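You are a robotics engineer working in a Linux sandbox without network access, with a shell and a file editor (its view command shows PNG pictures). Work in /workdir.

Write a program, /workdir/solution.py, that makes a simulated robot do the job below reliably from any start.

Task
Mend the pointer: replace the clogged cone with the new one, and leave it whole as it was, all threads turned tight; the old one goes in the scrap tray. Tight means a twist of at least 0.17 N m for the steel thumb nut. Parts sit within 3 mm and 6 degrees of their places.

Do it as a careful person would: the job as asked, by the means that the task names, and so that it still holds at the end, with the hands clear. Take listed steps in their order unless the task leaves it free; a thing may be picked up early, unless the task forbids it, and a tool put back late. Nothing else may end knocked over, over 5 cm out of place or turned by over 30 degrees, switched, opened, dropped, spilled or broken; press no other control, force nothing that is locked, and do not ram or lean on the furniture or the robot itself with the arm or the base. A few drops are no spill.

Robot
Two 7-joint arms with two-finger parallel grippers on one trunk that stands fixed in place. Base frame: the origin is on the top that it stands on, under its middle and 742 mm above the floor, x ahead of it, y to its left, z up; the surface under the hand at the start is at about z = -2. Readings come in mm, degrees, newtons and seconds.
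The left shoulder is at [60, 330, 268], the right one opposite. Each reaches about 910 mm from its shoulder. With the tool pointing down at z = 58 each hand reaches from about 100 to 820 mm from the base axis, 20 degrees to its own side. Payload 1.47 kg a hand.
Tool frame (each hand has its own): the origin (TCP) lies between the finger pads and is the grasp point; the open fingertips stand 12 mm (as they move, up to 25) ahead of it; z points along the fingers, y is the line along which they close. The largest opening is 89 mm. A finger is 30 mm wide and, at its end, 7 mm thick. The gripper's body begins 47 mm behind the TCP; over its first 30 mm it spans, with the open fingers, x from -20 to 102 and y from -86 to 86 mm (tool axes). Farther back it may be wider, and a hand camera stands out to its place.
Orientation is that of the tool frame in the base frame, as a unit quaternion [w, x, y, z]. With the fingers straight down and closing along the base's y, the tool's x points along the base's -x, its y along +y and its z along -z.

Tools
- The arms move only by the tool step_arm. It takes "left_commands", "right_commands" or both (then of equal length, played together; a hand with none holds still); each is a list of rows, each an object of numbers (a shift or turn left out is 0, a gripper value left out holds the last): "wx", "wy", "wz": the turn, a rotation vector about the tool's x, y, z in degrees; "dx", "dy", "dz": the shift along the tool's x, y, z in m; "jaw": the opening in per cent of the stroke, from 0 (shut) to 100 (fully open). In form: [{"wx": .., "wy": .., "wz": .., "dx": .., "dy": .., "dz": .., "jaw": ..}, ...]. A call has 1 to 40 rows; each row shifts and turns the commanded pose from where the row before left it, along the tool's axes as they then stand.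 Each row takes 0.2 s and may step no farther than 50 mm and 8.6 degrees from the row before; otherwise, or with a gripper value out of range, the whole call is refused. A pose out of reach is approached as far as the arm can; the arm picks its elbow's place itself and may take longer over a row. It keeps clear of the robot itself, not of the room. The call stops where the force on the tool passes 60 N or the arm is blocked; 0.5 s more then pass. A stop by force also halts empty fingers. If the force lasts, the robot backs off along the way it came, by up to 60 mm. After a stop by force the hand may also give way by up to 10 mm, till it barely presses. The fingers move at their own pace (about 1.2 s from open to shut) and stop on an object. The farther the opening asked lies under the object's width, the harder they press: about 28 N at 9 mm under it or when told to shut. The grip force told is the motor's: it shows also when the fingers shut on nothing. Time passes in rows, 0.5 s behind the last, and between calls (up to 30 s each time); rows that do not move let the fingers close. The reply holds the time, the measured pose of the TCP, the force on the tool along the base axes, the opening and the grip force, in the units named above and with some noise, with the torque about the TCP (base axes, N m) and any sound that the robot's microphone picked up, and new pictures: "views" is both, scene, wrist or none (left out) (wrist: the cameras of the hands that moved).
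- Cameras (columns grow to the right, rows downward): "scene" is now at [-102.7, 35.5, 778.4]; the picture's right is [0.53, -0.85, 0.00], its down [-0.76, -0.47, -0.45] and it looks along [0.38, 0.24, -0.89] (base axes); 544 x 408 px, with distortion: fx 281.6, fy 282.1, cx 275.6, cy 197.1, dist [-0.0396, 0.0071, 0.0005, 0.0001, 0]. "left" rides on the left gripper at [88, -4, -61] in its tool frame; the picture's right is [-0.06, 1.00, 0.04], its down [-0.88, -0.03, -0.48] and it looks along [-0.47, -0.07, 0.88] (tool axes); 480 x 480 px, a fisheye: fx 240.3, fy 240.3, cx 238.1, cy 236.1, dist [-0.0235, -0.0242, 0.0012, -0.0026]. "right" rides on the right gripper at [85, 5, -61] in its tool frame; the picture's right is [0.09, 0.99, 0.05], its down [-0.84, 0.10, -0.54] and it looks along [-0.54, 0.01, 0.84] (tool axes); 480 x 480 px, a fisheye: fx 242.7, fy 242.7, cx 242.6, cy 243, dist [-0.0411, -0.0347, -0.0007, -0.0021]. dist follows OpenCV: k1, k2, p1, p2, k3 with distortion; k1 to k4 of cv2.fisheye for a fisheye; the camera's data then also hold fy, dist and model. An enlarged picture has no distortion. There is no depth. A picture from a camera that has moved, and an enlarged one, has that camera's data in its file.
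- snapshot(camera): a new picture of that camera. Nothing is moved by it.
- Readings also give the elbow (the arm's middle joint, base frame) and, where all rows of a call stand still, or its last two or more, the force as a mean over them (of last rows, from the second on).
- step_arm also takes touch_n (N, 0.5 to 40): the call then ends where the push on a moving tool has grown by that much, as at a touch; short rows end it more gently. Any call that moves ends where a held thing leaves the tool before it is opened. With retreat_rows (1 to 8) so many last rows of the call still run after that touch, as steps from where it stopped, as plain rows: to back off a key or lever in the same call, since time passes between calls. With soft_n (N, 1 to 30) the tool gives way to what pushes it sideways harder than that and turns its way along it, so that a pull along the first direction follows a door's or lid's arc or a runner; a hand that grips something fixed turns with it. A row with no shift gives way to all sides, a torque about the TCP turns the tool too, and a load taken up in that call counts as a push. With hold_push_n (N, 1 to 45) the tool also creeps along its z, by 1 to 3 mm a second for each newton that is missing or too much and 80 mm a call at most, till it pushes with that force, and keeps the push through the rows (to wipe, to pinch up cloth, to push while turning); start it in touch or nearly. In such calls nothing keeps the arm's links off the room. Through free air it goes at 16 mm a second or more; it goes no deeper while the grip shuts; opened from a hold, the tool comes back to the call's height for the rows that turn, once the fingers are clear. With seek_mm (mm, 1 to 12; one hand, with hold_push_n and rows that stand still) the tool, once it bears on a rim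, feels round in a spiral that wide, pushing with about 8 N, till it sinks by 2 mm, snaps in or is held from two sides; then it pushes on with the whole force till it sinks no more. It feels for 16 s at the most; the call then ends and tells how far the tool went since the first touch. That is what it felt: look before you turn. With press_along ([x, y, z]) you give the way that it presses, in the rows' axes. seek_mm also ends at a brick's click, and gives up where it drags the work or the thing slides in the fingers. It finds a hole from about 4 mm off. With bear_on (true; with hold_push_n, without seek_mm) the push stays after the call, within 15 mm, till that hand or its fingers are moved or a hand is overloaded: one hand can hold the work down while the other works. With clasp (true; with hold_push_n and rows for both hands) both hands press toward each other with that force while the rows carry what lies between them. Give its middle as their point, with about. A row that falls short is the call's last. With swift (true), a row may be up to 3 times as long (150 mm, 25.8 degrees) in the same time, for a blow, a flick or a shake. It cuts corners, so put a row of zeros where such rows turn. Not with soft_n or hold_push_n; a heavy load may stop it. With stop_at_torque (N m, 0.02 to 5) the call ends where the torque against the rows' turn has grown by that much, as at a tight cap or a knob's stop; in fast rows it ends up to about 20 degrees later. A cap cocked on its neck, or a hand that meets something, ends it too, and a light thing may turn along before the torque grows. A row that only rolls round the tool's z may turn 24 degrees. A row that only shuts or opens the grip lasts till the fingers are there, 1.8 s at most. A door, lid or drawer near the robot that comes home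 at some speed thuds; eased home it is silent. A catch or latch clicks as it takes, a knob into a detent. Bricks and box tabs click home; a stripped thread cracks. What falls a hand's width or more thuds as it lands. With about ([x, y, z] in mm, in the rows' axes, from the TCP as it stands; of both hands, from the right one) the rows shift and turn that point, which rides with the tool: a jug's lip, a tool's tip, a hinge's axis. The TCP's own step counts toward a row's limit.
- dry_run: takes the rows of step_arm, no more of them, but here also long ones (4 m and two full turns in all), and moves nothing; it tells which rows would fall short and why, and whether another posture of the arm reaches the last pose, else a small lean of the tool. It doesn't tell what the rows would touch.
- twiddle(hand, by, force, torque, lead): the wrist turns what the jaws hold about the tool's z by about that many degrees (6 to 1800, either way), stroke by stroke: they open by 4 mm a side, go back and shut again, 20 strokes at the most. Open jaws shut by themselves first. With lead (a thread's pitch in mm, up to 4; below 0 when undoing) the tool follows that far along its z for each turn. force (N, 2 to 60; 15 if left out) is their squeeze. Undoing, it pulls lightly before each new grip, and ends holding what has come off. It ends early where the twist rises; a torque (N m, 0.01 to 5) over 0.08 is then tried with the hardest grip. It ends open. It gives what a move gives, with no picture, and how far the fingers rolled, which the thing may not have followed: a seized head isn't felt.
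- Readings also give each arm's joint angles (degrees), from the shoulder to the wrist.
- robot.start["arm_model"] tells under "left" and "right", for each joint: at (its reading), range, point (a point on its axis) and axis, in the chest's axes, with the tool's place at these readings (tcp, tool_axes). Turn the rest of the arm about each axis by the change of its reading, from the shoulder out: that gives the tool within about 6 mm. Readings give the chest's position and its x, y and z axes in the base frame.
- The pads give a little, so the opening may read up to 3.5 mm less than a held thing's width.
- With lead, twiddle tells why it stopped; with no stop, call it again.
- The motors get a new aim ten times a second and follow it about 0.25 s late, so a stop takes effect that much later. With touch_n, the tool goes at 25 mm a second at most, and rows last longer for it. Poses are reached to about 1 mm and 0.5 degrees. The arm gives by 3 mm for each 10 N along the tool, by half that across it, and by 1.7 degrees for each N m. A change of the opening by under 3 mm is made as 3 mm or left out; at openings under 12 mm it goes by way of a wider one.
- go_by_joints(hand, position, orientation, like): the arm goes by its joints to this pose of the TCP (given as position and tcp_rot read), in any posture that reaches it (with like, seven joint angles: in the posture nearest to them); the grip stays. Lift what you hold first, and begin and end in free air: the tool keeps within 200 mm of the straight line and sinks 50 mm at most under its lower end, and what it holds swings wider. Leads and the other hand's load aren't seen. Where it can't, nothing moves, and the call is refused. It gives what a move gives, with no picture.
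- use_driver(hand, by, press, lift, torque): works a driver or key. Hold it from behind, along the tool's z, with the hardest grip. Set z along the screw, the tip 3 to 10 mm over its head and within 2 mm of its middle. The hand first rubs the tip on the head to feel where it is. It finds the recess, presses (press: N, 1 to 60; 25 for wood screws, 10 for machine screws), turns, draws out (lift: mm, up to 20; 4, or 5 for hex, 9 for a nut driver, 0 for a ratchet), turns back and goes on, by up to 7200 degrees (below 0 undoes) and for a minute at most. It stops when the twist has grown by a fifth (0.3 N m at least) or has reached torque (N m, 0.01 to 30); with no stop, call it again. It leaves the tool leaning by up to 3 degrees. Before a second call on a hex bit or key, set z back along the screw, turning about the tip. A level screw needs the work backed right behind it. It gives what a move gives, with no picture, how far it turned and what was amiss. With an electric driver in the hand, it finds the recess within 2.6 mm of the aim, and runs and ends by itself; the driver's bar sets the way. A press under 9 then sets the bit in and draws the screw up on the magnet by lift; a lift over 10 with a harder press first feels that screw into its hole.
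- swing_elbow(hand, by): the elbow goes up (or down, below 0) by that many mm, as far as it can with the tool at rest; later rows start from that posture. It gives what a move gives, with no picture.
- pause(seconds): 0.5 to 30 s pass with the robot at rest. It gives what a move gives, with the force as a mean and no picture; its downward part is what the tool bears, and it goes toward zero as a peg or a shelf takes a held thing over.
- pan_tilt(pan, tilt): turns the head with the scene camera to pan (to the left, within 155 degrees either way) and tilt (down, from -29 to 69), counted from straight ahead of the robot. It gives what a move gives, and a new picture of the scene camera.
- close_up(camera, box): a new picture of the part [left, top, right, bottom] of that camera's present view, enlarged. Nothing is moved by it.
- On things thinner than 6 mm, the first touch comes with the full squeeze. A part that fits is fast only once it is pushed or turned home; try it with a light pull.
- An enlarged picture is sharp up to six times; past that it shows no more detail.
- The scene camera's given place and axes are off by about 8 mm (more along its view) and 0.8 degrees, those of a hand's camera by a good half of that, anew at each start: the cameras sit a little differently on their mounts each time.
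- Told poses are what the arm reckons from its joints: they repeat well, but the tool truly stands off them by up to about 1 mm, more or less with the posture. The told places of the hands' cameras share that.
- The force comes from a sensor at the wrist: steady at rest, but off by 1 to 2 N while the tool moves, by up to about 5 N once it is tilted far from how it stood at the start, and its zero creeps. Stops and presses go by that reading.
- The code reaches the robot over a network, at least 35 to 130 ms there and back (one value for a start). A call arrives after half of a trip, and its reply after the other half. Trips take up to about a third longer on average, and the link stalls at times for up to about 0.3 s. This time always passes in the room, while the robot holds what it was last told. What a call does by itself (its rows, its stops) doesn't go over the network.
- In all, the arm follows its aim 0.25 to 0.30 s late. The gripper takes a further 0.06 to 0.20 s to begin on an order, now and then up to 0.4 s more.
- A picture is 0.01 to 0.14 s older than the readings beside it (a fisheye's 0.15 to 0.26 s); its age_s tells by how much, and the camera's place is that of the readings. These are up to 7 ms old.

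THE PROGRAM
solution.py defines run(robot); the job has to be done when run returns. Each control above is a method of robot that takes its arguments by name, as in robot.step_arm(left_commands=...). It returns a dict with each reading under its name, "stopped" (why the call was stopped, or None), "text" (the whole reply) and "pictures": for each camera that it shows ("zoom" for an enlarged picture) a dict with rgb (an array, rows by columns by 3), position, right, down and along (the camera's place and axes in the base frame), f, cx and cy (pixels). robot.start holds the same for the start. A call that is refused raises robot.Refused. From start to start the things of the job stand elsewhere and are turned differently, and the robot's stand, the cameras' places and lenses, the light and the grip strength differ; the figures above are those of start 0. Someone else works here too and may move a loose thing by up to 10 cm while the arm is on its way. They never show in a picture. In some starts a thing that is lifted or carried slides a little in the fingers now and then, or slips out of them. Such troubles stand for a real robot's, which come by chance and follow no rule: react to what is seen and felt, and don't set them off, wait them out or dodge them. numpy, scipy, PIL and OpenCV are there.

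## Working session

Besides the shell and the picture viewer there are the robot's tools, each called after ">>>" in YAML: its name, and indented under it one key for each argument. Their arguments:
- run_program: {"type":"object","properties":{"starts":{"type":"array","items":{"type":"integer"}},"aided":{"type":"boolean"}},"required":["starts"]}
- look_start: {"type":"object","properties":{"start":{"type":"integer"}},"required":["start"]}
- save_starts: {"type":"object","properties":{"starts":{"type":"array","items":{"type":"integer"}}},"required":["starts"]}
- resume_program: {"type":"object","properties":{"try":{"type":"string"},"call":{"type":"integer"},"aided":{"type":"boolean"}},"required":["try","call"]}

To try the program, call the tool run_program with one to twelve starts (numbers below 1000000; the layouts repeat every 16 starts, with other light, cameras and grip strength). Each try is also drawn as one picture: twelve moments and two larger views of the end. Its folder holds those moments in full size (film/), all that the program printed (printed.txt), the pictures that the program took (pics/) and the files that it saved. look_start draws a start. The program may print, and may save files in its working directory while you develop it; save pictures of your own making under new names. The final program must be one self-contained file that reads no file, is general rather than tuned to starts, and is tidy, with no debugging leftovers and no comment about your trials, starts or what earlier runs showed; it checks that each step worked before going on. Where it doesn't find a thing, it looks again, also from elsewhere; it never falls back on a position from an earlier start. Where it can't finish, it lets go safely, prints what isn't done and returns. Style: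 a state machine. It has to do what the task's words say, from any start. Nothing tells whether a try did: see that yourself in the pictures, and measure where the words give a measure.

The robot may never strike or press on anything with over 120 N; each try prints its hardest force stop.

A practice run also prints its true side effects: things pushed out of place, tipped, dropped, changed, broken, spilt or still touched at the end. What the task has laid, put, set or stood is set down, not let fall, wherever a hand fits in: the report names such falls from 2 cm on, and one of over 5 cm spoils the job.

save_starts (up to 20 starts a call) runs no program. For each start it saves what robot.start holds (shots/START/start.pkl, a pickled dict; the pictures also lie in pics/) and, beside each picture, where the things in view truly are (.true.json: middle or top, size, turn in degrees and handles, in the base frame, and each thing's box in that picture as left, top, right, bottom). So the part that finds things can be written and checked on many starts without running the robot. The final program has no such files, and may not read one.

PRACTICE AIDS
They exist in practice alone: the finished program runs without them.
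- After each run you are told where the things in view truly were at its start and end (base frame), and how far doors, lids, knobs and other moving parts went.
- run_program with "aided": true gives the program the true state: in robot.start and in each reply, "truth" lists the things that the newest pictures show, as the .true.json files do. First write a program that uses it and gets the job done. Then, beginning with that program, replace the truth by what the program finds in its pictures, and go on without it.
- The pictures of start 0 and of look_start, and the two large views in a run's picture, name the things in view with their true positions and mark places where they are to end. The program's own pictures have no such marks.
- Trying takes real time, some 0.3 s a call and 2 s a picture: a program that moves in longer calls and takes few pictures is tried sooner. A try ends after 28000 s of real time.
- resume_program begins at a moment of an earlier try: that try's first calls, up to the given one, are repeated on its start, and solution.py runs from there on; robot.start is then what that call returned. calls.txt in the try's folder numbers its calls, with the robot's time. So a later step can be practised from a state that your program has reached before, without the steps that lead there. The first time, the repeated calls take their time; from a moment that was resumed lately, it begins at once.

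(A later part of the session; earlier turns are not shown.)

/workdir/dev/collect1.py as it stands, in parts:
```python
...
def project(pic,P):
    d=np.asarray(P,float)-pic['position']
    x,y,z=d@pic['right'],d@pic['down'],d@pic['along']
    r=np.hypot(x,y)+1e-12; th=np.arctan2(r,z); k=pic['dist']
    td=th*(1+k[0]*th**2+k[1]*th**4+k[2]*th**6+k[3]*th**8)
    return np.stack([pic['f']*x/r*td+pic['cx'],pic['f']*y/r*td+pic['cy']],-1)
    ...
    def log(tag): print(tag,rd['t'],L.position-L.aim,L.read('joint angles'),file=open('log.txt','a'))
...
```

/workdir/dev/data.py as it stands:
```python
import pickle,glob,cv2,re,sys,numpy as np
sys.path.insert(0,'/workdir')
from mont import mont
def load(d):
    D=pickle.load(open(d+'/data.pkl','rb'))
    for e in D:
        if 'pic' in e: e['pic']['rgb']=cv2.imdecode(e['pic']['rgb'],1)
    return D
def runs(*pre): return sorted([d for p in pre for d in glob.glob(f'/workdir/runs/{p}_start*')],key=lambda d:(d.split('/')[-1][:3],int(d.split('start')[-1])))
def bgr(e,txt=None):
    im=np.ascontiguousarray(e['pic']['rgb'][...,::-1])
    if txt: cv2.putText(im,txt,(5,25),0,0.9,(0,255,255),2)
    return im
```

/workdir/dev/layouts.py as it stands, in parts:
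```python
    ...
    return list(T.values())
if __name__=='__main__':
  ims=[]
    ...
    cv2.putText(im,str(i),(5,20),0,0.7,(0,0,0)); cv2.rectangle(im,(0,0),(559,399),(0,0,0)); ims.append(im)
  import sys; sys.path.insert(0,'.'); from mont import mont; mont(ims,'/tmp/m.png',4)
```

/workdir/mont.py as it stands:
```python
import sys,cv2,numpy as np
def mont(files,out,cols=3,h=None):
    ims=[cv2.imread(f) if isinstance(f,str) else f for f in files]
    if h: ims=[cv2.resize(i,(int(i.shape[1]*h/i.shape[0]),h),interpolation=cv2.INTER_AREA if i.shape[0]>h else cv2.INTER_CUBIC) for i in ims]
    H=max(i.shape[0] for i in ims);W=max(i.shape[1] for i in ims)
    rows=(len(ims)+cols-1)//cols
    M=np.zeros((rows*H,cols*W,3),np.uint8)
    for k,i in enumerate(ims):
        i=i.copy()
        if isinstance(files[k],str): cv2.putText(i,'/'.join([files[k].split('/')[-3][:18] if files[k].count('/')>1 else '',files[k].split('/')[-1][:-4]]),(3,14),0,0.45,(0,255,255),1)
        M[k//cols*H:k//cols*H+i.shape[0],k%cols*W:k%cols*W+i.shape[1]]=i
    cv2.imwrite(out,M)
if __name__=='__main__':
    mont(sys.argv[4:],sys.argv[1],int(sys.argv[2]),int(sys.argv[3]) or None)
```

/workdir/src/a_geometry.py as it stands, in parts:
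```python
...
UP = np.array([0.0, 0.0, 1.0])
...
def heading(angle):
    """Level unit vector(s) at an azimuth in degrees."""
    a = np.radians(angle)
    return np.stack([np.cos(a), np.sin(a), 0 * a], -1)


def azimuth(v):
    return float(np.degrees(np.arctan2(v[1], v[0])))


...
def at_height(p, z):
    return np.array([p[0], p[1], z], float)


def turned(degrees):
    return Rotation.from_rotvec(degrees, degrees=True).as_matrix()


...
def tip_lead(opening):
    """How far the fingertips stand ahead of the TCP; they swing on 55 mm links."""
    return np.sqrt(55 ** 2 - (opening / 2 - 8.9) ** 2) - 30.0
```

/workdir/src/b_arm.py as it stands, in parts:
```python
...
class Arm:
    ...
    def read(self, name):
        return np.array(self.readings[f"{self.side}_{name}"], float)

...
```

View /tmp/a.png

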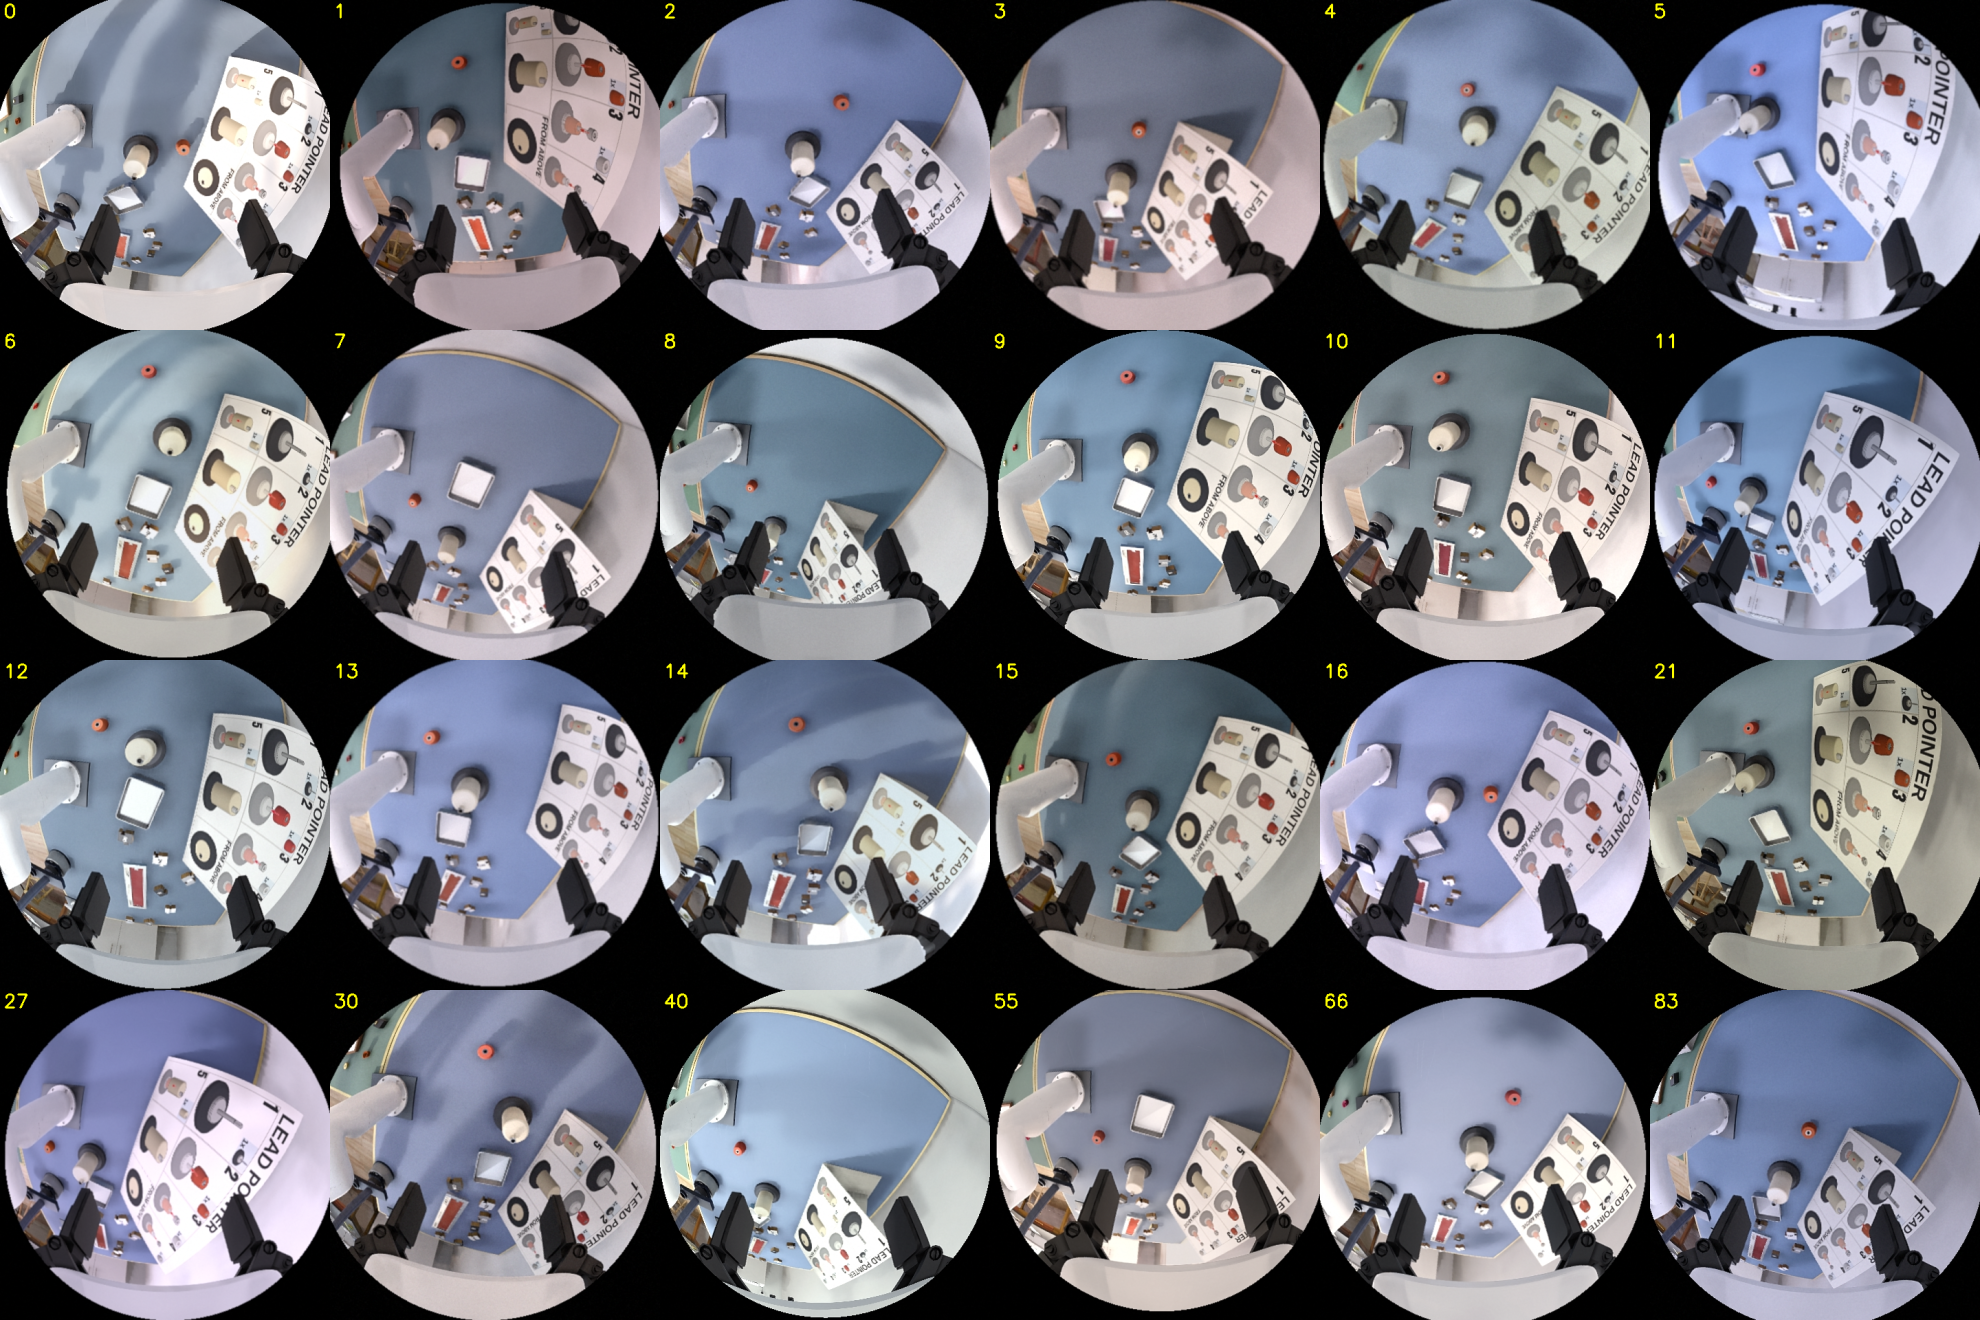

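View /tmp/b.png

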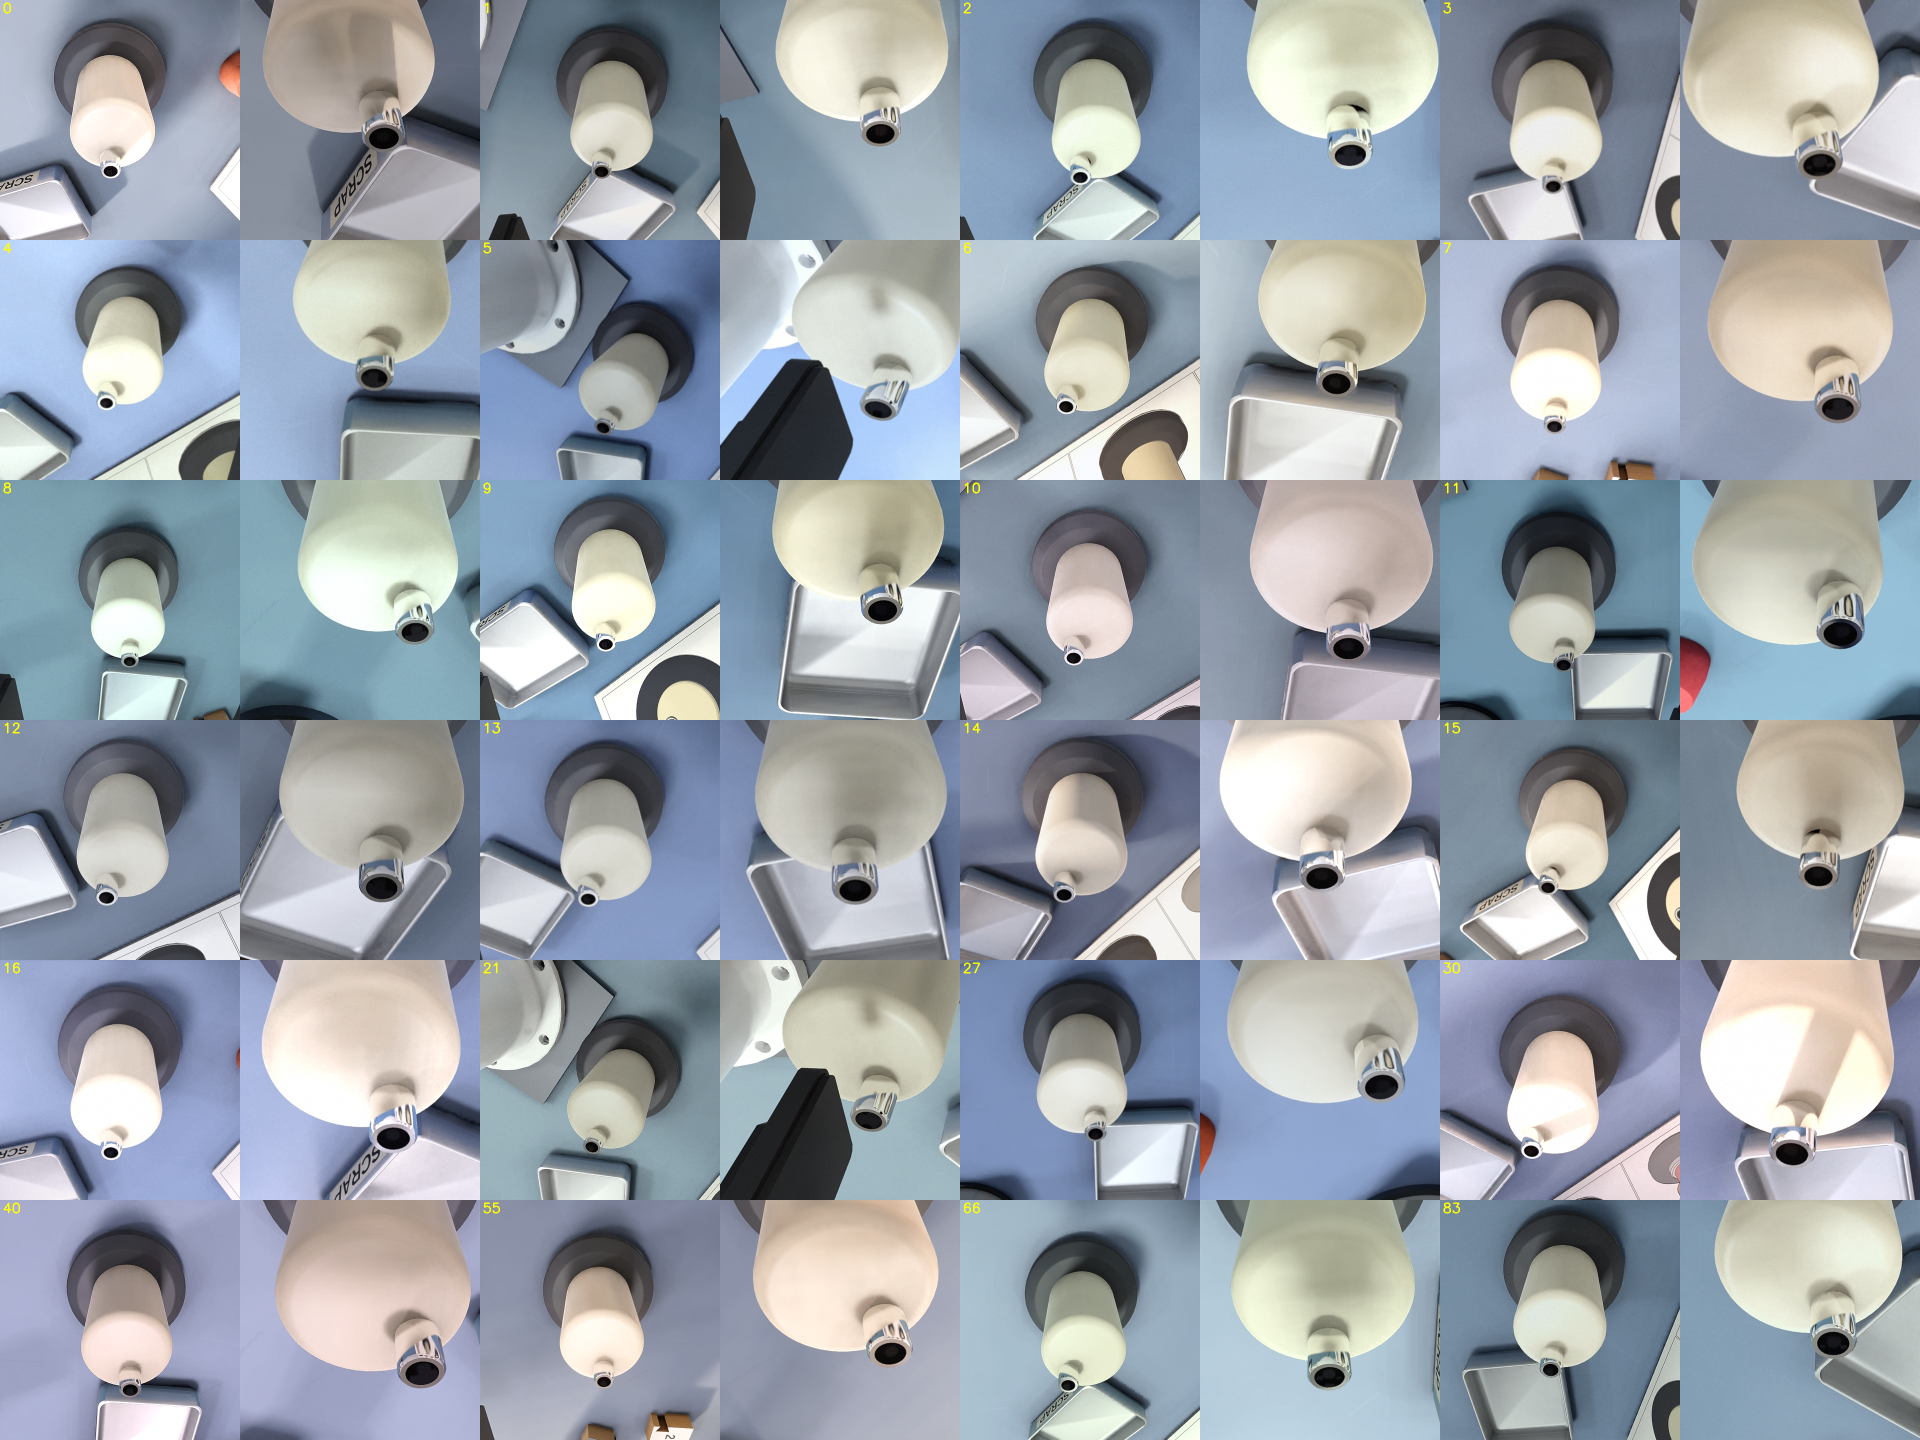

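```bash
cd /workdir && cat > src/c_vision.py <<'E'

# ---------------------------------------------------------------- pictures

class View:
    """A picture with its camera; tool is the pose of the hand that carries the camera."""

    def __init__(self, picture, tool=None):
        self.picture, self.tool = picture, tool
        self.told_eye = np.array(picture["position"], float)
        self.told_axes = np.stack([picture[k] for k in ("right", "down", "along")], 1)
        self.correct(np.zeros(6))
        self.tones = np.log(cv2.GaussianBlur(np.float32(picture["rgb"]), (0, 0), 0.8) + 25)
        self.clear = np.zeros(self.tones.shape[:2], np.uint8)
        self.clear[3:-3, 3:-3] = 1
        if picture.get("model") == "fisheye":
            rows, columns = np.indices(self.clear.shape)
            rim = 0.47 * min(self.clear.shape)
            self.clear[np.hypot(columns - picture["cx"], rows - picture["cy"]) > rim] = 0
        self.fields = {}

    def correct(self, mount):
        """Applies the error of the camera's mount: a shift and a turn in the tool's axes."""
        axes = np.eye(3) if self.tool is None else self.tool[1]
        self.eye = self.told_eye + axes @ mount[:3]
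        self.axes = turned(axes @ mount[3:]) @ self.told_axes

    def project(self, points):
        x, y, z = np.moveaxis((points - self.eye) @ self.axes, -1, 0)
        picture = self.picture
        k = picture.get("dist")
        if picture.get("model") == "fisheye":
            r = np.hypot(x, y) + 1e-9
            angle = np.minimum(np.arctan2(r, z), 1.3)
            gain = angle * np.polyval([k[3], k[2], k[1], k[0], 1], angle ** 2) / r
        else:
            gain = 1 / np.maximum(z, 1)
            if k is not None:
                gain = gain * np.polyval([k[1], k[0], 1], np.minimum((x * x + y * y) * gain ** 2, 3))
        return np.stack([picture["f"] * x * gain + picture["cx"],
                         picture.get("fy", picture["f"]) * y * gain + picture["cy"]], -1)

    def pixels_per_mm(self, point):
        return self.picture["f"] / np.linalg.norm(point - self.eye)

    def hide(self, corners):
        """Marks what lies behind a convex body as unseen."""
        outline = cv2.convexHull(np.int32(np.clip(self.project(corners), -2e4, 2e4)))
        cv2.fillConvexPoly(self.clear, outline, 0)

    def pick(self, image, pixels):
        """The image's values at the nearest pixels; the border stands for all outside."""
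        height, width = self.clear.shape
        columns = np.clip(pixels[..., 0] + 0.5, 0, width - 1).astype(int)
        rows = np.clip(pixels[..., 1] + 0.5, 0, height - 1).astype(int)
        return image[rows, columns]

    def sees(self, points):
        return self.pick(self.clear, self.project(points)) > 0

    def tone(self, points):
        """Median log colour at some points."""
        return np.median(self.pick(self.tones, self.project(points)), axis=0)

    def normals(self, points, tangents):
        along = self.project(points + 0.1 * tangents) - self.project(points)
        along /= np.linalg.norm(along, axis=-1, keepdims=True) + 1e-9
        return along[..., ::-1] * [1, -1]

    def field(self, slack):
        """Edge directions as doubled angles, of size near 1 within slack pixels of any edge."""
        slack = max(0.5, round(2 * slack) / 2)
        if slack not in self.fields:
            smooth = cv2.GaussianBlur(self.tones, (0, 0), 0.6 * slack)
            gradient = (cv2.Sobel(smooth, -1, 1, 0) + 1j * cv2.Sobel(smooth, -1, 0, 1)) / 8
            floor = (0.035 / np.hypot(0.6 * slack, 1.2)) ** 2
            self.fields[slack] = (gradient ** 2).sum(2) / ((np.abs(gradient) ** 2).sum(2) + floor)
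        return self.fields[slack]

    def agreement(self, points, tangents, shifts, slack_mm):
        """For each shift of an outline: how well it lies on edges (0 to 1), and the share seen."""
        normals = self.normals(points, tangents)
        pixels = self.project(points + shifts[:, None])
        field = self.field(slack_mm * self.pixels_per_mm(points.mean(0)))
        seen = self.pick(self.clear, pixels)
        match = (self.pick(field, pixels) * (normals[:, 0] - 1j * normals[:, 1]) ** 2).real
        return (match * seen).mean(1), seen.mean(1)

    def edges_near(self, points, tangents, reach):
        """The picture's edges within reach pixels of an outline: pixels, normals, which exist."""
        pixels, normals = self.project(points), self.normals(points, tangents)
        steps = np.arange(-np.ceil(reach) - 1, np.ceil(reach) + 1.1, 0.5)
        line = pixels[:, None] + steps[:, None] * normals[:, None]
        beside = (normals[:, ::-1] * [1, -1])[:, None]
        tones = sum(cv2.remap(self.tones, np.float32(line + k * beside), None, cv2.INTER_CUBIC,
                              borderMode=cv2.BORDER_REPLICATE) for k in (-1.5, 0, 1.5)) / 3
        light = np.exp(tones - tones.mean(1, keepdims=True))
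        slope = np.linalg.norm(light[:, 2:] - light[:, :-2], axis=2)
        before, here, after = slope[:, :-2], slope[:, 1:-1], slope[:, 2:]
        peaks = (here >= before) & (here > after) & (here > 0.018)
        merit = peaks * np.sqrt(here) / (1 + (steps[2:-2] / reach) ** 2)
        best = np.arange(len(points)), merit.argmax(1)
        bend = np.minimum(before[best] - 2 * here[best] + after[best], -1e-9)
        offset = steps[2:-2][best[1]] + np.clip((before[best] - after[best]) / bend / 4, -0.3, 0.3)
        found = (merit[best] > 0) & (self.pick(self.clear, pixels) > 0)
        return pixels + offset[:, None] * normals, normals, found


class Shape:
    """A body of revolution: its profile (radius, height) and the circles that show as edges."""

    def __init__(self, profile, creases=()):
        self.profile = np.array(profile, float)
        self.creases = np.array(creases, float).reshape(-1, 2)
        self.radius, self.height = self.profile.max(0)

    def under(self, other, seat):
        """This body with another one set on it at the height seat."""
        lift, top = [0, seat], seat + other.height
        own = self.profile
        below = (own[:, 1] < seat) | ((own[:, 1] == seat) & (own[:, 0] > other.profile[0, 0]))
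        profile = [own[below], other.profile + lift]
        if self.height > top:
            profile += [[(np.interp(top, own[:, 1], own[:, 0]), top)], own[own[:, 1] > top]]
        shown = (self.creases[:, 1] <= seat) | (self.creases[:, 1] > top)
        return Shape(np.vstack(profile), np.vstack([self.creases[shown], other.creases + lift]))

    def outline(self, eye):
        """Points and tangents of the edges seen from eye, all in the body's own frame."""
        profile = np.vstack([(0, 0), self.profile, (0, self.height)])
        run = np.diff(profile, axis=0)
        far, toward = np.hypot(eye[0], eye[1]) + 1e-6, azimuth(eye)
        # A band of the surface faces the eye where gain * cos(angle from the eye) > bound.
        gain = run[:, 1] * far
        bound = run[:, 1] * profile[:-1, 0] + run[:, 0] * (eye[2] - profile[:-1, 1])
        angles = np.arange(3.75, 360, 7.5)
        faces = gain[:, None] * np.cos(np.radians(angles)) > bound[:, None]
        circles = {tuple(corner): angles[faces[i] != faces[i + 1]]
                   for i, corner in enumerate(self.profile)}
        circles.update({tuple(crease): angles for crease in self.creases})
        points = [r * heading(toward + a) + z * UP for (r, z), a in circles.items()]
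        tangents = [heading(toward + a + 90) for a in circles.values()]
        for i in np.flatnonzero(np.abs(bound) < np.abs(gain)):
            length = np.linalg.norm(run[i])
            count = int(length / 2.5 + 0.5)
            along = profile[i] + (np.arange(count)[:, None] + 0.5) / max(count, 1) * run[i]
            for side in (1, -1):
                out = heading(toward + side * np.degrees(np.arccos(bound[i] / gain[i])))
                points.append(along @ [out, UP])
                tangents.append(np.tile(run[i] @ [out, UP] / length, (count, 1)))
        points, tangents = np.vstack(points), np.vstack(tangents)
        rays = (eye - points) / np.linalg.norm(eye - points, axis=1, keepdims=True)
        path = points[:, None] + np.arange(0, self.height + self.radius, 1.5)[:, None] * rays[:, None]
        girth = np.interp(path[..., 2], *self.profile.T[::-1], left=0, right=0)
        inside = np.hypot(path[..., 0], path[..., 1]) < girth - 0.15
        seen = ~inside[:, 1:].any(1)
        return points[seen], tangents[seen]


class Body:
    """A shape at a place (the middle of its foot), with a size factor and axes."""

    def __init__(self, shape, place, size=1.0, axes=None):
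        self.shape, self.place, self.size = shape, np.array(place, float), size
        self.axes = np.eye(3) if axes is None else axes
        self.support = 0.0

    def point(self, local):
        return self.place + self.size * np.asarray(local) @ self.axes.T

    @property
    def middle(self):
        return self.point(UP * self.shape.height / 2)

    @property
    def top(self):
        return self.point(UP * self.shape.height)

    def local_outline(self, view):
        return self.shape.outline((view.eye - self.place) @ self.axes / self.size)

    def outline(self, view):
        points, tangents = self.local_outline(view)
        return self.point(points), tangents @ self.axes.T

    def changed(self, by):
        """A copy changed by a shift (3), a growth (1) and a turn about its middle (3)."""
        body = Body(self.shape, self.place + by[:3], self.size * (1 + by[3]), self.axes)
        if np.any(by[4:7]):
            middle = body.middle
            body.axes = turned(by[4:7]) @ self.axes
            body.place += middle - body.middle
        return body

    def moved_to(self, place):
        return Body(self.shape, place, self.size, self.axes)


def fit(body, views, freedom, reaches=(2.0, 1.0, 0.5, 0.4), mount=None):
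    """Fits a body's outline to the edges in the views; returns the fitted body.

    The rows of freedom are the changes that are allowed, each as large as it is likely to be:
    seven columns as in Body.changed and, with mount, six more that refine it in place.
    The body's support is the share of its visible outline that lies on edges.
    """
    total = np.zeros(len(freedom))
    for reach in reaches:
        matches = []
        for view in views:
            local, tangents = body.local_outline(view)
            density = view.pixels_per_mm(body.middle)
            pixels, normals, found = view.edges_near(body.point(local), tangents @ body.axes.T,
                                                     max(reach * density, 1.5))
            tolerance = max(0.3 * reach * density, 0.45)
            matches.append((view, local[found], pixels[found], normals[found] / tolerance,
                            max(view.sees(body.point(local)).sum(), 0.4 * len(local))))

        def misses(step):
            change = step @ freedom
            trial, gaps = body.changed(change), []
            for view, local, pixels, normals, _ in matches:
                if mount is not None:
                    view.correct(mount + change[7:])
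                gaps.append(((view.project(trial.point(local)) - pixels) * normals).sum(1))
            return gaps

        gaps = np.concatenate(misses(0 * total))
        slopes = np.stack([(np.concatenate(misses(0.01 * unit)) - gaps) / 0.01
                           for unit in np.eye(len(total))], 1)
        step = 0 * total
        for _ in range(8):
            weighted = slopes.T * 0.25 / (1 + (gaps + slopes @ step) ** 2)
            step = -np.linalg.solve(weighted @ slopes + np.eye(len(total)), weighted @ gaps + total)
        supports = [(np.abs(gap) < 2).sum() / match[-1] for gap, match in zip(misses(step), matches)]
        total += step
        body = body.changed(step @ freedom)
        body.support = min(supports)
        if mount is not None:
            mount += (step @ freedom)[7:]
    return body

E
cat >> dev/data.py <<'E'
def src(*names):
    import builtins
    return ''.join(open(f).read() for n in names for f in glob.glob(f'/workdir/src/{n}_*.py'))
def truth(D):
    T={}
    for e in D:
        for t in e.get('truth') or []:
            if 'centre' in t: T.setdefault(t['name'],t)
    return T
def draw(view,*outlines,k=2):
    im=cv2.resize(np.ascontiguousarray(view.picture['rgb'][...,::-1]),None,fx=k,fy=k,interpolation=cv2.INTER_CUBIC)
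    for pts,col in zip(outlines,((0,0,255),(0,255,0),(255,0,255))):
        for u,s in zip(view.project(pts),view.sees(pts)):
            cv2.circle(im,tuple(int(v) for v in np.clip((u*k+(k-1)/2)*8,-1e5,1e5)),10,col if s else (255,255,0),-1,cv2.LINE_AA,3)
    return im
np.set_printoptions(precision=2,suppress=True,linewidth=200)
E
python3 - <<'E'
import sys; sys.path.insert(0,'/workdir/dev')
from data import *
for d in runs('017','018')[:16]:
    T=truth(load(d)); print(d[-7:],*[(T[n]['size'],T[n]['foot_top_z']) if n in('pointer base','pointer hood') else T[n]['size'] for n in('pointer base','pointer hood','new cone','scrap tray','leaflet')])
E
cat runs/017_start{8,11}/log.txt | grep -v view
```

```text
_start0 ([96.0, 96.0, 87.0], [-2.0, 85.0]) ([54.0, 54.0, 90.0], [19.0, 109.0]) [36.0, 36.0, 31.0] [117.0, 92.0, 27.0] [392.0, 180.0, 247.0]
_start1 ([95.0, 95.0, 87.0], [-2.0, 85.0]) ([53.0, 53.0, 90.0], [19.0, 109.0]) [36.0, 36.0, 30.0] [118.0, 95.0, 27.0] [441.0, 202.0, 279.0]
_start2 ([99.0, 99.0, 90.0], [-9.0, 81.0]) ([55.0, 55.0, 93.0], [13.0, 105.0]) [37.0, 37.0, 32.0] [117.0, 93.0, 26.0] [415.0, 190.0, 262.0]
_start3 ([100.0, 100.0, 91.0], [-8.0, 83.0]) ([56.0, 56.0, 94.0], [14.0, 108.0]) [38.0, 38.0, 32.0] [113.0, 95.0, 27.0] [400.0, 183.0, 253.0]
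_start4 ([93.0, 93.0, 85.0], [-6.0, 79.0]) ([52.0, 52.0, 87.0], [15.0, 102.0]) [35.0, 35.0, 30.0] [118.0, 94.0, 27.0] [448.0, 206.0, 283.0]
_start5 ([93.0, 93.0, 85.0], [-7.0, 78.0]) ([52.0, 52.0, 88.0], [14.0, 102.0]) [36.0, 36.0, 30.0] [115.0, 99.0, 28.0] [420.0, 193.0, 265.0]
_start6 ([93.0, 93.0, 85.0], [-7.0, 78.0]) ([52.0, 52.0, 87.0], [13.0, 101.0]) [35.0, 35.0, 30.0] [115.0, 98.0, 28.0] [425.0, 195.0, 268.0]
_start7 ([99.0, 99.0, 90.0], [-6.0, 84.0]) ([55.0, 55.0, 93.0], [16.0, 109.0]) [38.0, 38.0, 32.0] [112.0, 97.0, 26.0] [449.0, 206.0, 284.0]
_start8 ([93.0, 93.0, 84.0], [-8.0, 77.0]) ([52.0, 52.0, 87.0], [13.0, 100.0]) [35.0, 35.0, 30.0] [119.0, 97.0, 28.0] [441.0, 202.0, 278.0]
_start9 ([94.0, 94.0, 86.0], [-7.0, 79.0]) ([53.0, 53.0, 89.0], [14.0, 103.0]) [36.0, 36.0, 30.0] [111.0, 92.0, 27.0] [444.0, 204.0, 280.0]
start10 ([97.0, 97.0, 88.0], [-3.0, 85.0]) ([54.0, 54.0, 91.0], [18.0, 109.0]) [37.0, 37.0, 31.0] [119.0, 97.0, 27.0] [402.0, 184.0, 254.0]
start11 ([96.0, 96.0, 87.0], [-4.0, 83.0]) ([54.0, 54.0, 90.0], [17.0, 107.0]) [36.0, 36.0, 31.0] [111.0, 97.0, 27.0] [436.0, 200.0, 276.0]
start12 ([97.0, 97.0, 88.0], [-7.0, 81.0]) ([54.0, 54.0, 91.0], [14.0, 105.0]) [37.0, 37.0, 31.0] [120.0, 95.0, 26.0] [428.0, 196.0, 270.0]
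start13 ([100.0, 100.0, 91.0], [-4.0, 87.0]) ([56.0, 56.0, 94.0], [18.0, 112.0]) [38.0, 38.0, 32.0] [115.0, 100.0, 26.0] [393.0, 180.0, 248.0]
start14 ([100.0, 100.0, 91.0], [-8.0, 83.0]) ([56.0, 56.0, 94.0], [14.0, 108.0]) [38.0, 38.0, 32.0] [118.0, 95.0, 26.0] [444.0, 204.0, 281.0]
start15 ([98.0, 98.0, 89.0], [-8.0, 82.0]) ([55.0, 55.0, 92.0], [14.0, 106.0]) [37.0, 37.0, 31.0] [114.0, 96.0, 28.0] [397.0, 182.0, 251.0]
gbj 9.8 [ 0.1 -0.4 -0.2] [  1.5 -34.5   2.4 127.8   1.5  86.6  88.4]
survey 11.2 [-0.3  0.4 -0.2] [ -5.4 -34.9  -4.9 129.6  -2.5  85.2  93. ]
survey 13.3 [-0.3 -0.3 -0.2] [ 12.2 -35.6   9.1 129.8   5.3  85.2  84.2]
over 17.8 [-0.4  0.4 -0.1] [ 25.3 -25.5  26.9 138.5  12.5  65.1  78.9]
up 31.7 [0.5 0.3 0.8] [ 26.6 -20.4  27.8 145.   11.7  54.   70.4]
flip 39.3 [-0.1 -0.5 -0.2] [ 65.8 -19.6 -14.9 120.9 175.  -78.3 -82.3]
cone 41.3 [-0.2  0.  -0.3] [  78.   -27.7  -18.4  151.9  169.7  -54.9 -113.7]
cone 42.5 [-0.5  0.5  0. ] [  78.4  -23.8  -20.   155.3  169.3  -47.6 -114. ]
gbj 6.4 [-0.5  0.3 -0.1] [  3.1 -34.4   1.5 127.8   0.6  86.7  89.2]
survey 7.8 [-0.4  0.   0.1] [ -5.4 -34.8  -4.7 129.6  -2.5  85.3  92.9]
survey 9.8 [-0.1 -0.5  0. ] [ 12.2 -35.1   9.  129.4   5.3  85.5  84.1]
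flip 16.9 [ 0.3 -0.2 -0.1] [ 66.1 -19.7 -15.  120.9 174.8 -78.2 -82. ]
over 19.3 [-0.3 -0.4  0. ] [ 66.9 -25.1 -12.6 140.2 174.2 -64.5 -80.6]
up 33.0 [-0.4 -0.3  0.3] [ 72.8 -21.3 -18.2 147.1 171.9 -53.7 -88. ]
cone 36.0 [0.1 0.  0.6] [ 116.7  -30.1   -7.2  154.5  175.2  -55.5 -122. ]
cone 37.1 [0.  0.7 0. ] [ 121.   -26.3  -11.1  158.   173.5  -48.2 -119.9]
```

```bash
cd /workdir && cat > src/d_shapes.py <<'E'

# Shapes in mm at size 1; the real size is measured.
BASE = Shape([(48, 0), (48, 16.3), (38.4, 21), (24, 21), (24, 27.5), (22.5, 29), (4, 29),
              (4, 85.8), (2.8, 87)], [(22.5, 29), (2.8, 87)])
HOOD = Shape([(26.9, 0), (26.9, 72), (26.4, 74), (24.9, 75.5), (22.9, 76)], [(26.9, 0)])
CONE = Shape([(18.2, 0), (18.2, 10), (14, 30.8)], [(14, 30.8), (6.8, 30.8), (4.5, 30.8)])
FLANGE = 21.0
POINTER = BASE.under(HOOD, FLANGE)
E
cat > dev/ba.py <<'E'
import sys; sys.path.insert(0,'/workdir/dev')
from data import *
exec(src('a','c','d'))
import time
def mkview(e):
    v=View(e['pic'],(e['p'],e['R'])); w=e['w']
    for s in (1,-1):
        c=np.array([(x,s*y,z) for x in(-19,19) for y,z in((w/2-3,tip_lead(w)+4),(w/2+12,tip_lead(w)+4),(w/2-3,-45),(w/2+55,-30))])
        v.hide(e['p']+c@e['R'].T)
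    return v
def ba(D,tags=('hood','tube'),sel=None,shape=None):
    T=truth(D); b=T['pointer base']
    V=[mkview(e) for e in D if e['tag'] in tags]
    if sel: V=[V[i] for i in sel]
    body=Body(shape or POINTER,at_height(b['centre'],b['foot_top_z'][0]),1.0); m=np.zeros(6)
    F=np.diag([10,10,10,.03,0,0,0,4,4,4,.5,.5,.5]); F=F[F.any(1)]
    body=fit(body,V,F,(7,4,2,1,.6,.4,.4),m)
    for v in V: v.correct(m)
    return body,m,V,b
def rays(body,V,reach=1.2):
    out=[]
    for v in V:
        P,Tn=body.outline(v); px,n,f=v.edges_near(P,Tn,reach*v.pixels_per_mm(body.middle)); p=v.picture
        d=np.c_[(px[f]-[p['cx'],p['cy']])/p['f'],np.ones(f.sum())]@v.axes.T; d/=np.linalg.norm(d,axis=1)[:,None]
        t=((P[f]-v.eye)*d).sum(1)[:,None]+np.linspace(-4,4,9)
        Q=(v.eye+t[...,None]*d[:,None]-body.place)@body.axes/body.size
        out.append(np.stack([np.hypot(Q[...,0],Q[...,1]),Q[...,2]],-1))
    return np.vstack(out)
def plot(R,shape,c,half=7,k=32):
    n=2*half*k; acc=np.zeros((n,n),np.float32)
    f=lambda q:np.int32(((q-c)*[1,-1]+half)*k*16)
    for r in R[np.abs(R[:,4]-c).max(1)<half+2]:
        t=np.zeros((n,n),np.uint8); cv2.polylines(t,[f(r)],False,255,1,cv2.LINE_AA,4); acc+=t
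    im=cv2.cvtColor(np.uint8(255-255*(acc/max(acc.max(),1))**.7),cv2.COLOR_GRAY2BGR)
    for i in range(-half,half+1):
        u=(i+half)*k; im[:,min(u,n-1),1:]=np.minimum(im[:,min(u,n-1),1:],215); im[min(u,n-1),:,1:]=np.minimum(im[min(u,n-1),:,1:],215)
        if i%2==0: cv2.putText(im,str(c[0]+i),(u,12),0,.4,(200,0,0)); cv2.putText(im,str(c[1]-i),(0,u),0,.4,(200,0,0))
    cv2.polylines(im,[f(shape.profile)],False,(0,0,255),1,cv2.LINE_AA,4)
    for q in shape.creases: cv2.circle(im,tuple(int(x) for x in f(q)),40,(0,160,0),1,cv2.LINE_AA,4)
    return im
if __name__=='__main__':
    R=[]
    for d in runs('017','018'):
        D=load(d); t=time.time(); body,m,V,b=ba(D); t=time.time()-t
        print(d[-7:],body.place-at_height(b['centre'],b['foot_top_z'][0]),'size %.3f %.3f'%(body.size,(b['size'][0]+b['size'][2])/183),m,'sup %.2f t %.1f'%(body.support,t))
        R.append(rays(body,V))
    R=np.vstack(R)[::3]
    mont([plot(R,POINTER,c) for c in((46,5),(44,15),(27,22),(27,55),(23,93))]+[cv2.resize(draw(V[4],body.outline(V[4])[0]),(448,448),interpolation=cv2.INTER_AREA)],'/tmp/m.png',3)
E
python3 dev/ba.py
```

```text
_start0 [-0.42 -0.31  0.98] size 0.993 1.000 [-3.49 -0.34 -2.45 -0.47 -0.25 -0.36] sup 0.36 t 0.3
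_start1 [ -0.28   0.35 -12.99] size 0.987 0.995 [-0.56 -3.41  7.27 -0.1  -0.33  0.18] sup 0.63 t 0.3
_start2 [-0.44 -0.24 -5.74] size 1.025 1.033 [-4.03 -5.49  4.44  0.1   0.11 -0.05] sup 0.59 t 0.3
_start3 [-0.11 -0.16  6.39] size 1.041 1.044 [-4.37  4.51 -1.39 -0.19  0.08 -0.09] sup 0.51 t 0.3
_start4 [ 0.28 -0.37 -6.34] size 0.968 0.973 [-0.47 -0.6  -0.43 -0.34 -0.03 -0.6 ] sup 0.66 t 0.3
_start5 [ 0.11 -0.29 12.27] size 0.971 0.973 [-5.96 -4.18  1.56  0.21 -0.09  0.27] sup 0.28 t 0.3
_start6 [ 0.53  0.67 -3.67] size 0.968 0.973 [-1.   -3.14 -0.64 -0.14 -0.14 -0.54] sup 0.45 t 0.3
_start7 [-0.53 -0.34  0.65] size 1.024 1.033 [ 0.46  0.1   4.59 -0.54  0.01  0.01] sup 0.19 t 0.3
_start8 [ 0.72 -0.04  2.52] size 0.965 0.967 [ 3.85 -4.89 -4.87 -0.13 -0.31 -0.28] sup 0.76 t 0.3
_start9 [ 1.16  0.46 -6.05] size 0.980 0.984 [-3.93 -1.46  3.41  0.7  -0.73  1.13] sup 0.58 t 0.3
start10 [0.35 0.43 2.26] size 1.003 1.011 [-2.67 -4.99  1.73 -0.06 -0.12  0.12] sup 0.52 t 0.3
start11 [ 0.51  0.64 12.2 ] size 0.991 1.000 [-5.48  2.99 -0.1  -0.36  0.01 -0.25] sup 0.36 t 0.3
start12 [0.16 0.22 2.77] size 1.003 1.011 [-2.93 -3.69  0.82 -0.29  0.26 -0.21] sup 0.69 t 0.3
start13 [0.81 0.   7.67] size 1.038 1.044 [-2.91 -2.84 -3.18  0.21 -0.05 -0.41] sup 0.71 t 0.3
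start14 [-0.21  0.19  0.62] size 1.037 1.044 [-4.36  2.75  1.12  0.03 -0.    0.27] sup 0.66 t 0.3
start15 [ 0.37 -0.16  5.24] size 1.018 1.022 [-2.23 -2.27 -4.04  0.43  0.11 -0.2 ] sup 0.12 t 0.3
start16 [-1.18 -0.65  6.12] size 0.992 1.000 [-2.13 -2.16  0.42 -0.53 -0.16 -0.55] sup 0.64 t 0.3
start21 [ 0.26 -0.21  6.04] size 0.974 0.973 [ 3.39  2.44 -4.73  0.08 -0.   -0.4 ] sup 0.51 t 0.3
start27 [-0.2   0.07  7.02] size 0.994 1.000 [-10.34  -0.77   0.66  -0.46   0.2   -0.38] sup 0.61 t 0.3
start30 [ 0.43 -0.26  0.93] size 1.037 1.044 [ 1.58  2.97  3.89 -0.06  0.84  0.62] sup 0.78 t 0.3
start40 [ 0.05 -0.52  5.71] size 0.962 0.967 [-7.04 -1.85  9.01  0.06  0.14 -0.34] sup 0.47 t 0.3
start55 [-0.14 -0.79  4.72] size 1.028 1.033 [-4.22 -2.45  0.23  0.21 -0.45 -0.2 ] sup 0.10 t 0.3
start66 [ 0.7  -0.04  0.59] size 1.027 1.033 [ 2.15  0.78  1.04  0.46 -0.23 -0.04] sup 0.55 t 0.3
start83 [-0.75  0.33 -1.61] size 1.036 1.044 [-7.33 -1.83  1.89 -0.45  0.05  0.11] sup 0.61 t 0.3
```

View /tmp/m.png

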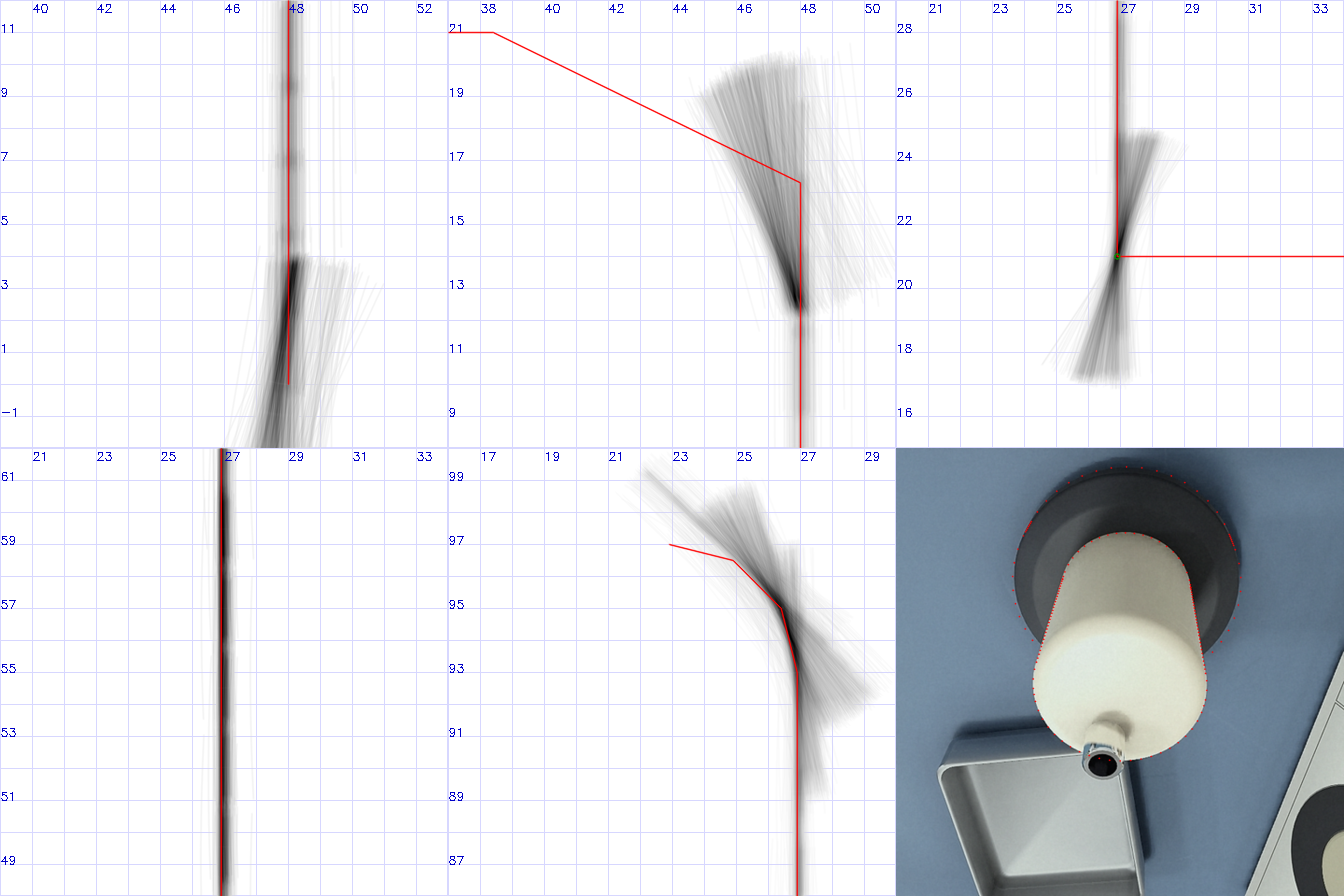

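```bash
cd /workdir && cat > src/d_shapes.py <<'E'

# Shapes in mm at size 1; the real size is measured.
BASE = Shape([(47.6, 0), (48, 3), (48, 12.3), (38.4, 21), (24, 21), (24, 27.5), (22.5, 29), (4, 29),
              (4, 85.8), (2.8, 87)], [(22.5, 29), (2.8, 87)])
HOOD = Shape([(26.9, 0), (26.9, 71.5), (26.4, 73.7), (24.9, 75.4), (22.9, 76)], [(26.9, 0)])
CONE = Shape([(18.2, 0), (18.2, 10), (14, 30.8)], [(14, 30.8), (6.5, 30.8), (4.5, 30.8)])
COLLAR = Shape([(11.3, 0), (11.3, 14.5), (10.8, 15)], [(10.8, 15), (4.6, 15)])
NUT = Shape([(7.5, 0), (7.5, 5), (12.5, 5), (12.5, 14), (11.3, 15)], [(11.3, 15), (4.2, 15)])
FLANGE = 21.0
POINTER = BASE.under(HOOD, FLANGE)
E
sed -i 's/F=np.diag(\[10,10,10,.03,0,0,0,4,4,4,.5,.5,.5\])/F=np.diag([10,10,0,.03,0,0,0,4,4,4,.5,.5,.5])/; s/np.linspace(-4,4,9)/np.linspace(-7,7,9)/' dev/ba.py
python3 dev/ba.py | awk 'NR%3==1'; grep -h TRUE runs/009_start0/printed.txt runs/010_start0/printed.txt | cut -c1-330 | awk 'NR%4==0' | head -8; cat runs/009_start0/pics/114_zoom.json; ls runs/011_start0/pics | grep zoom.png | tr '\n' ' '
```

```text
_start0 [-0.36 -0.31  0.  ] size 0.994 1.000 [-3.3  -0.29 -1.3  -0.47 -0.31 -0.36] sup 0.32 t 0.3
_start3 [-0.09 -0.17  0.  ] size 1.042 1.044 [-4.22  4.47  5.19 -0.21  0.05 -0.09] sup 0.62 t 0.3
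_start6 [0.59 0.69 0.  ] size 0.969 0.973 [-0.85 -3.1  -4.04 -0.15 -0.19 -0.53] sup 0.54 t 0.3
_start9 [1.24 0.46 0.  ] size 0.981 0.984 [-3.74 -1.4  -2.38  0.69 -0.78  1.14] sup 0.64 t 0.3
start12 [0.17 0.21 0.  ] size 1.004 1.011 [-2.83 -3.69  3.78 -0.28  0.22 -0.23] sup 0.80 t 0.3
start15 [ 0.41 -0.17  0.  ] size 1.018 1.022 [-2.08 -2.24  1.45  0.42  0.06 -0.19] sup 0.09 t 0.3
start27 [-0.2   0.05  0.  ] size 0.995 1.000 [-10.28  -0.78   7.8   -0.46   0.18  -0.4 ] sup 0.75 t 0.3
start55 [-0.1  -0.82  0.  ] size 1.029 1.033 [-4.12 -2.43  5.05  0.2  -0.47 -0.22] sup 0.27 t 0.3
    TRUE [('steel thumb nut', [361.0, 401.0, 6.0], -75.0, 0, [-2.0, 13.0]), ('pointer base', [286.0, 284.0, 41.0], -79.0, 0, [-2.0, 85.0])]
    TRUE [('clogged cone', [286.0, 284.0, 42.0], -79.0, 0, [27.0, 57.0]), ('pointer base', [286.0, 284.0, 41.0], -79.0, 0, [-2.0, 85.0])]
    TRUE [('new cone', [395.0, 312.0, 13.0], -89.0, 0, [-2.0, 29.0])]
    TRUE [('steel thumb nut', [286.0, 283.0, 91.0], -120.0, 1, [83.0, 99.0]), ('pointer base', [286.0, 284.0, 41.0], -79.0, 0, [-2.0, 85.0])]
    TRUE [('steel thumb nut', [286.0, 283.0, 84.0], -124.0, 0, [76.0, 92.0]), ('pointer base', [286.0, 283.0, 41.0], -79.0, 0, [-2.0, 85.0])]
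    TRUE [('steel thumb nut', [286.0, 283.0, 82.0], -125.0, 0, [74.0, 89.0]), ('pointer base', [286.0, 283.0, 41.0], -79.0, 0, [-2.0, 85.0])]
    TRUE [('steel thumb nut', [286.0, 283.0, 79.0], -126.0, 0, [72.0, 87.0]), ('pointer base', [286.0, 283.0, 41.0], -79.0, 0, [-2.0, 85.0])]
{"position": [355.4, 558.7, 161.8], "right": [0.998, -0.0506, -0.0382], "down": [-0.0263, -0.8789, 0.4763], "along": [-0.0577, -0.4744, -0.8785], "f": 1394.5, "cx": 119.2, "cy": 197.8, "age_s": 0.182}221_zoom.png 232_zoom.png 329_zoom.png 332_zoom.png 347_zoom.png 
```

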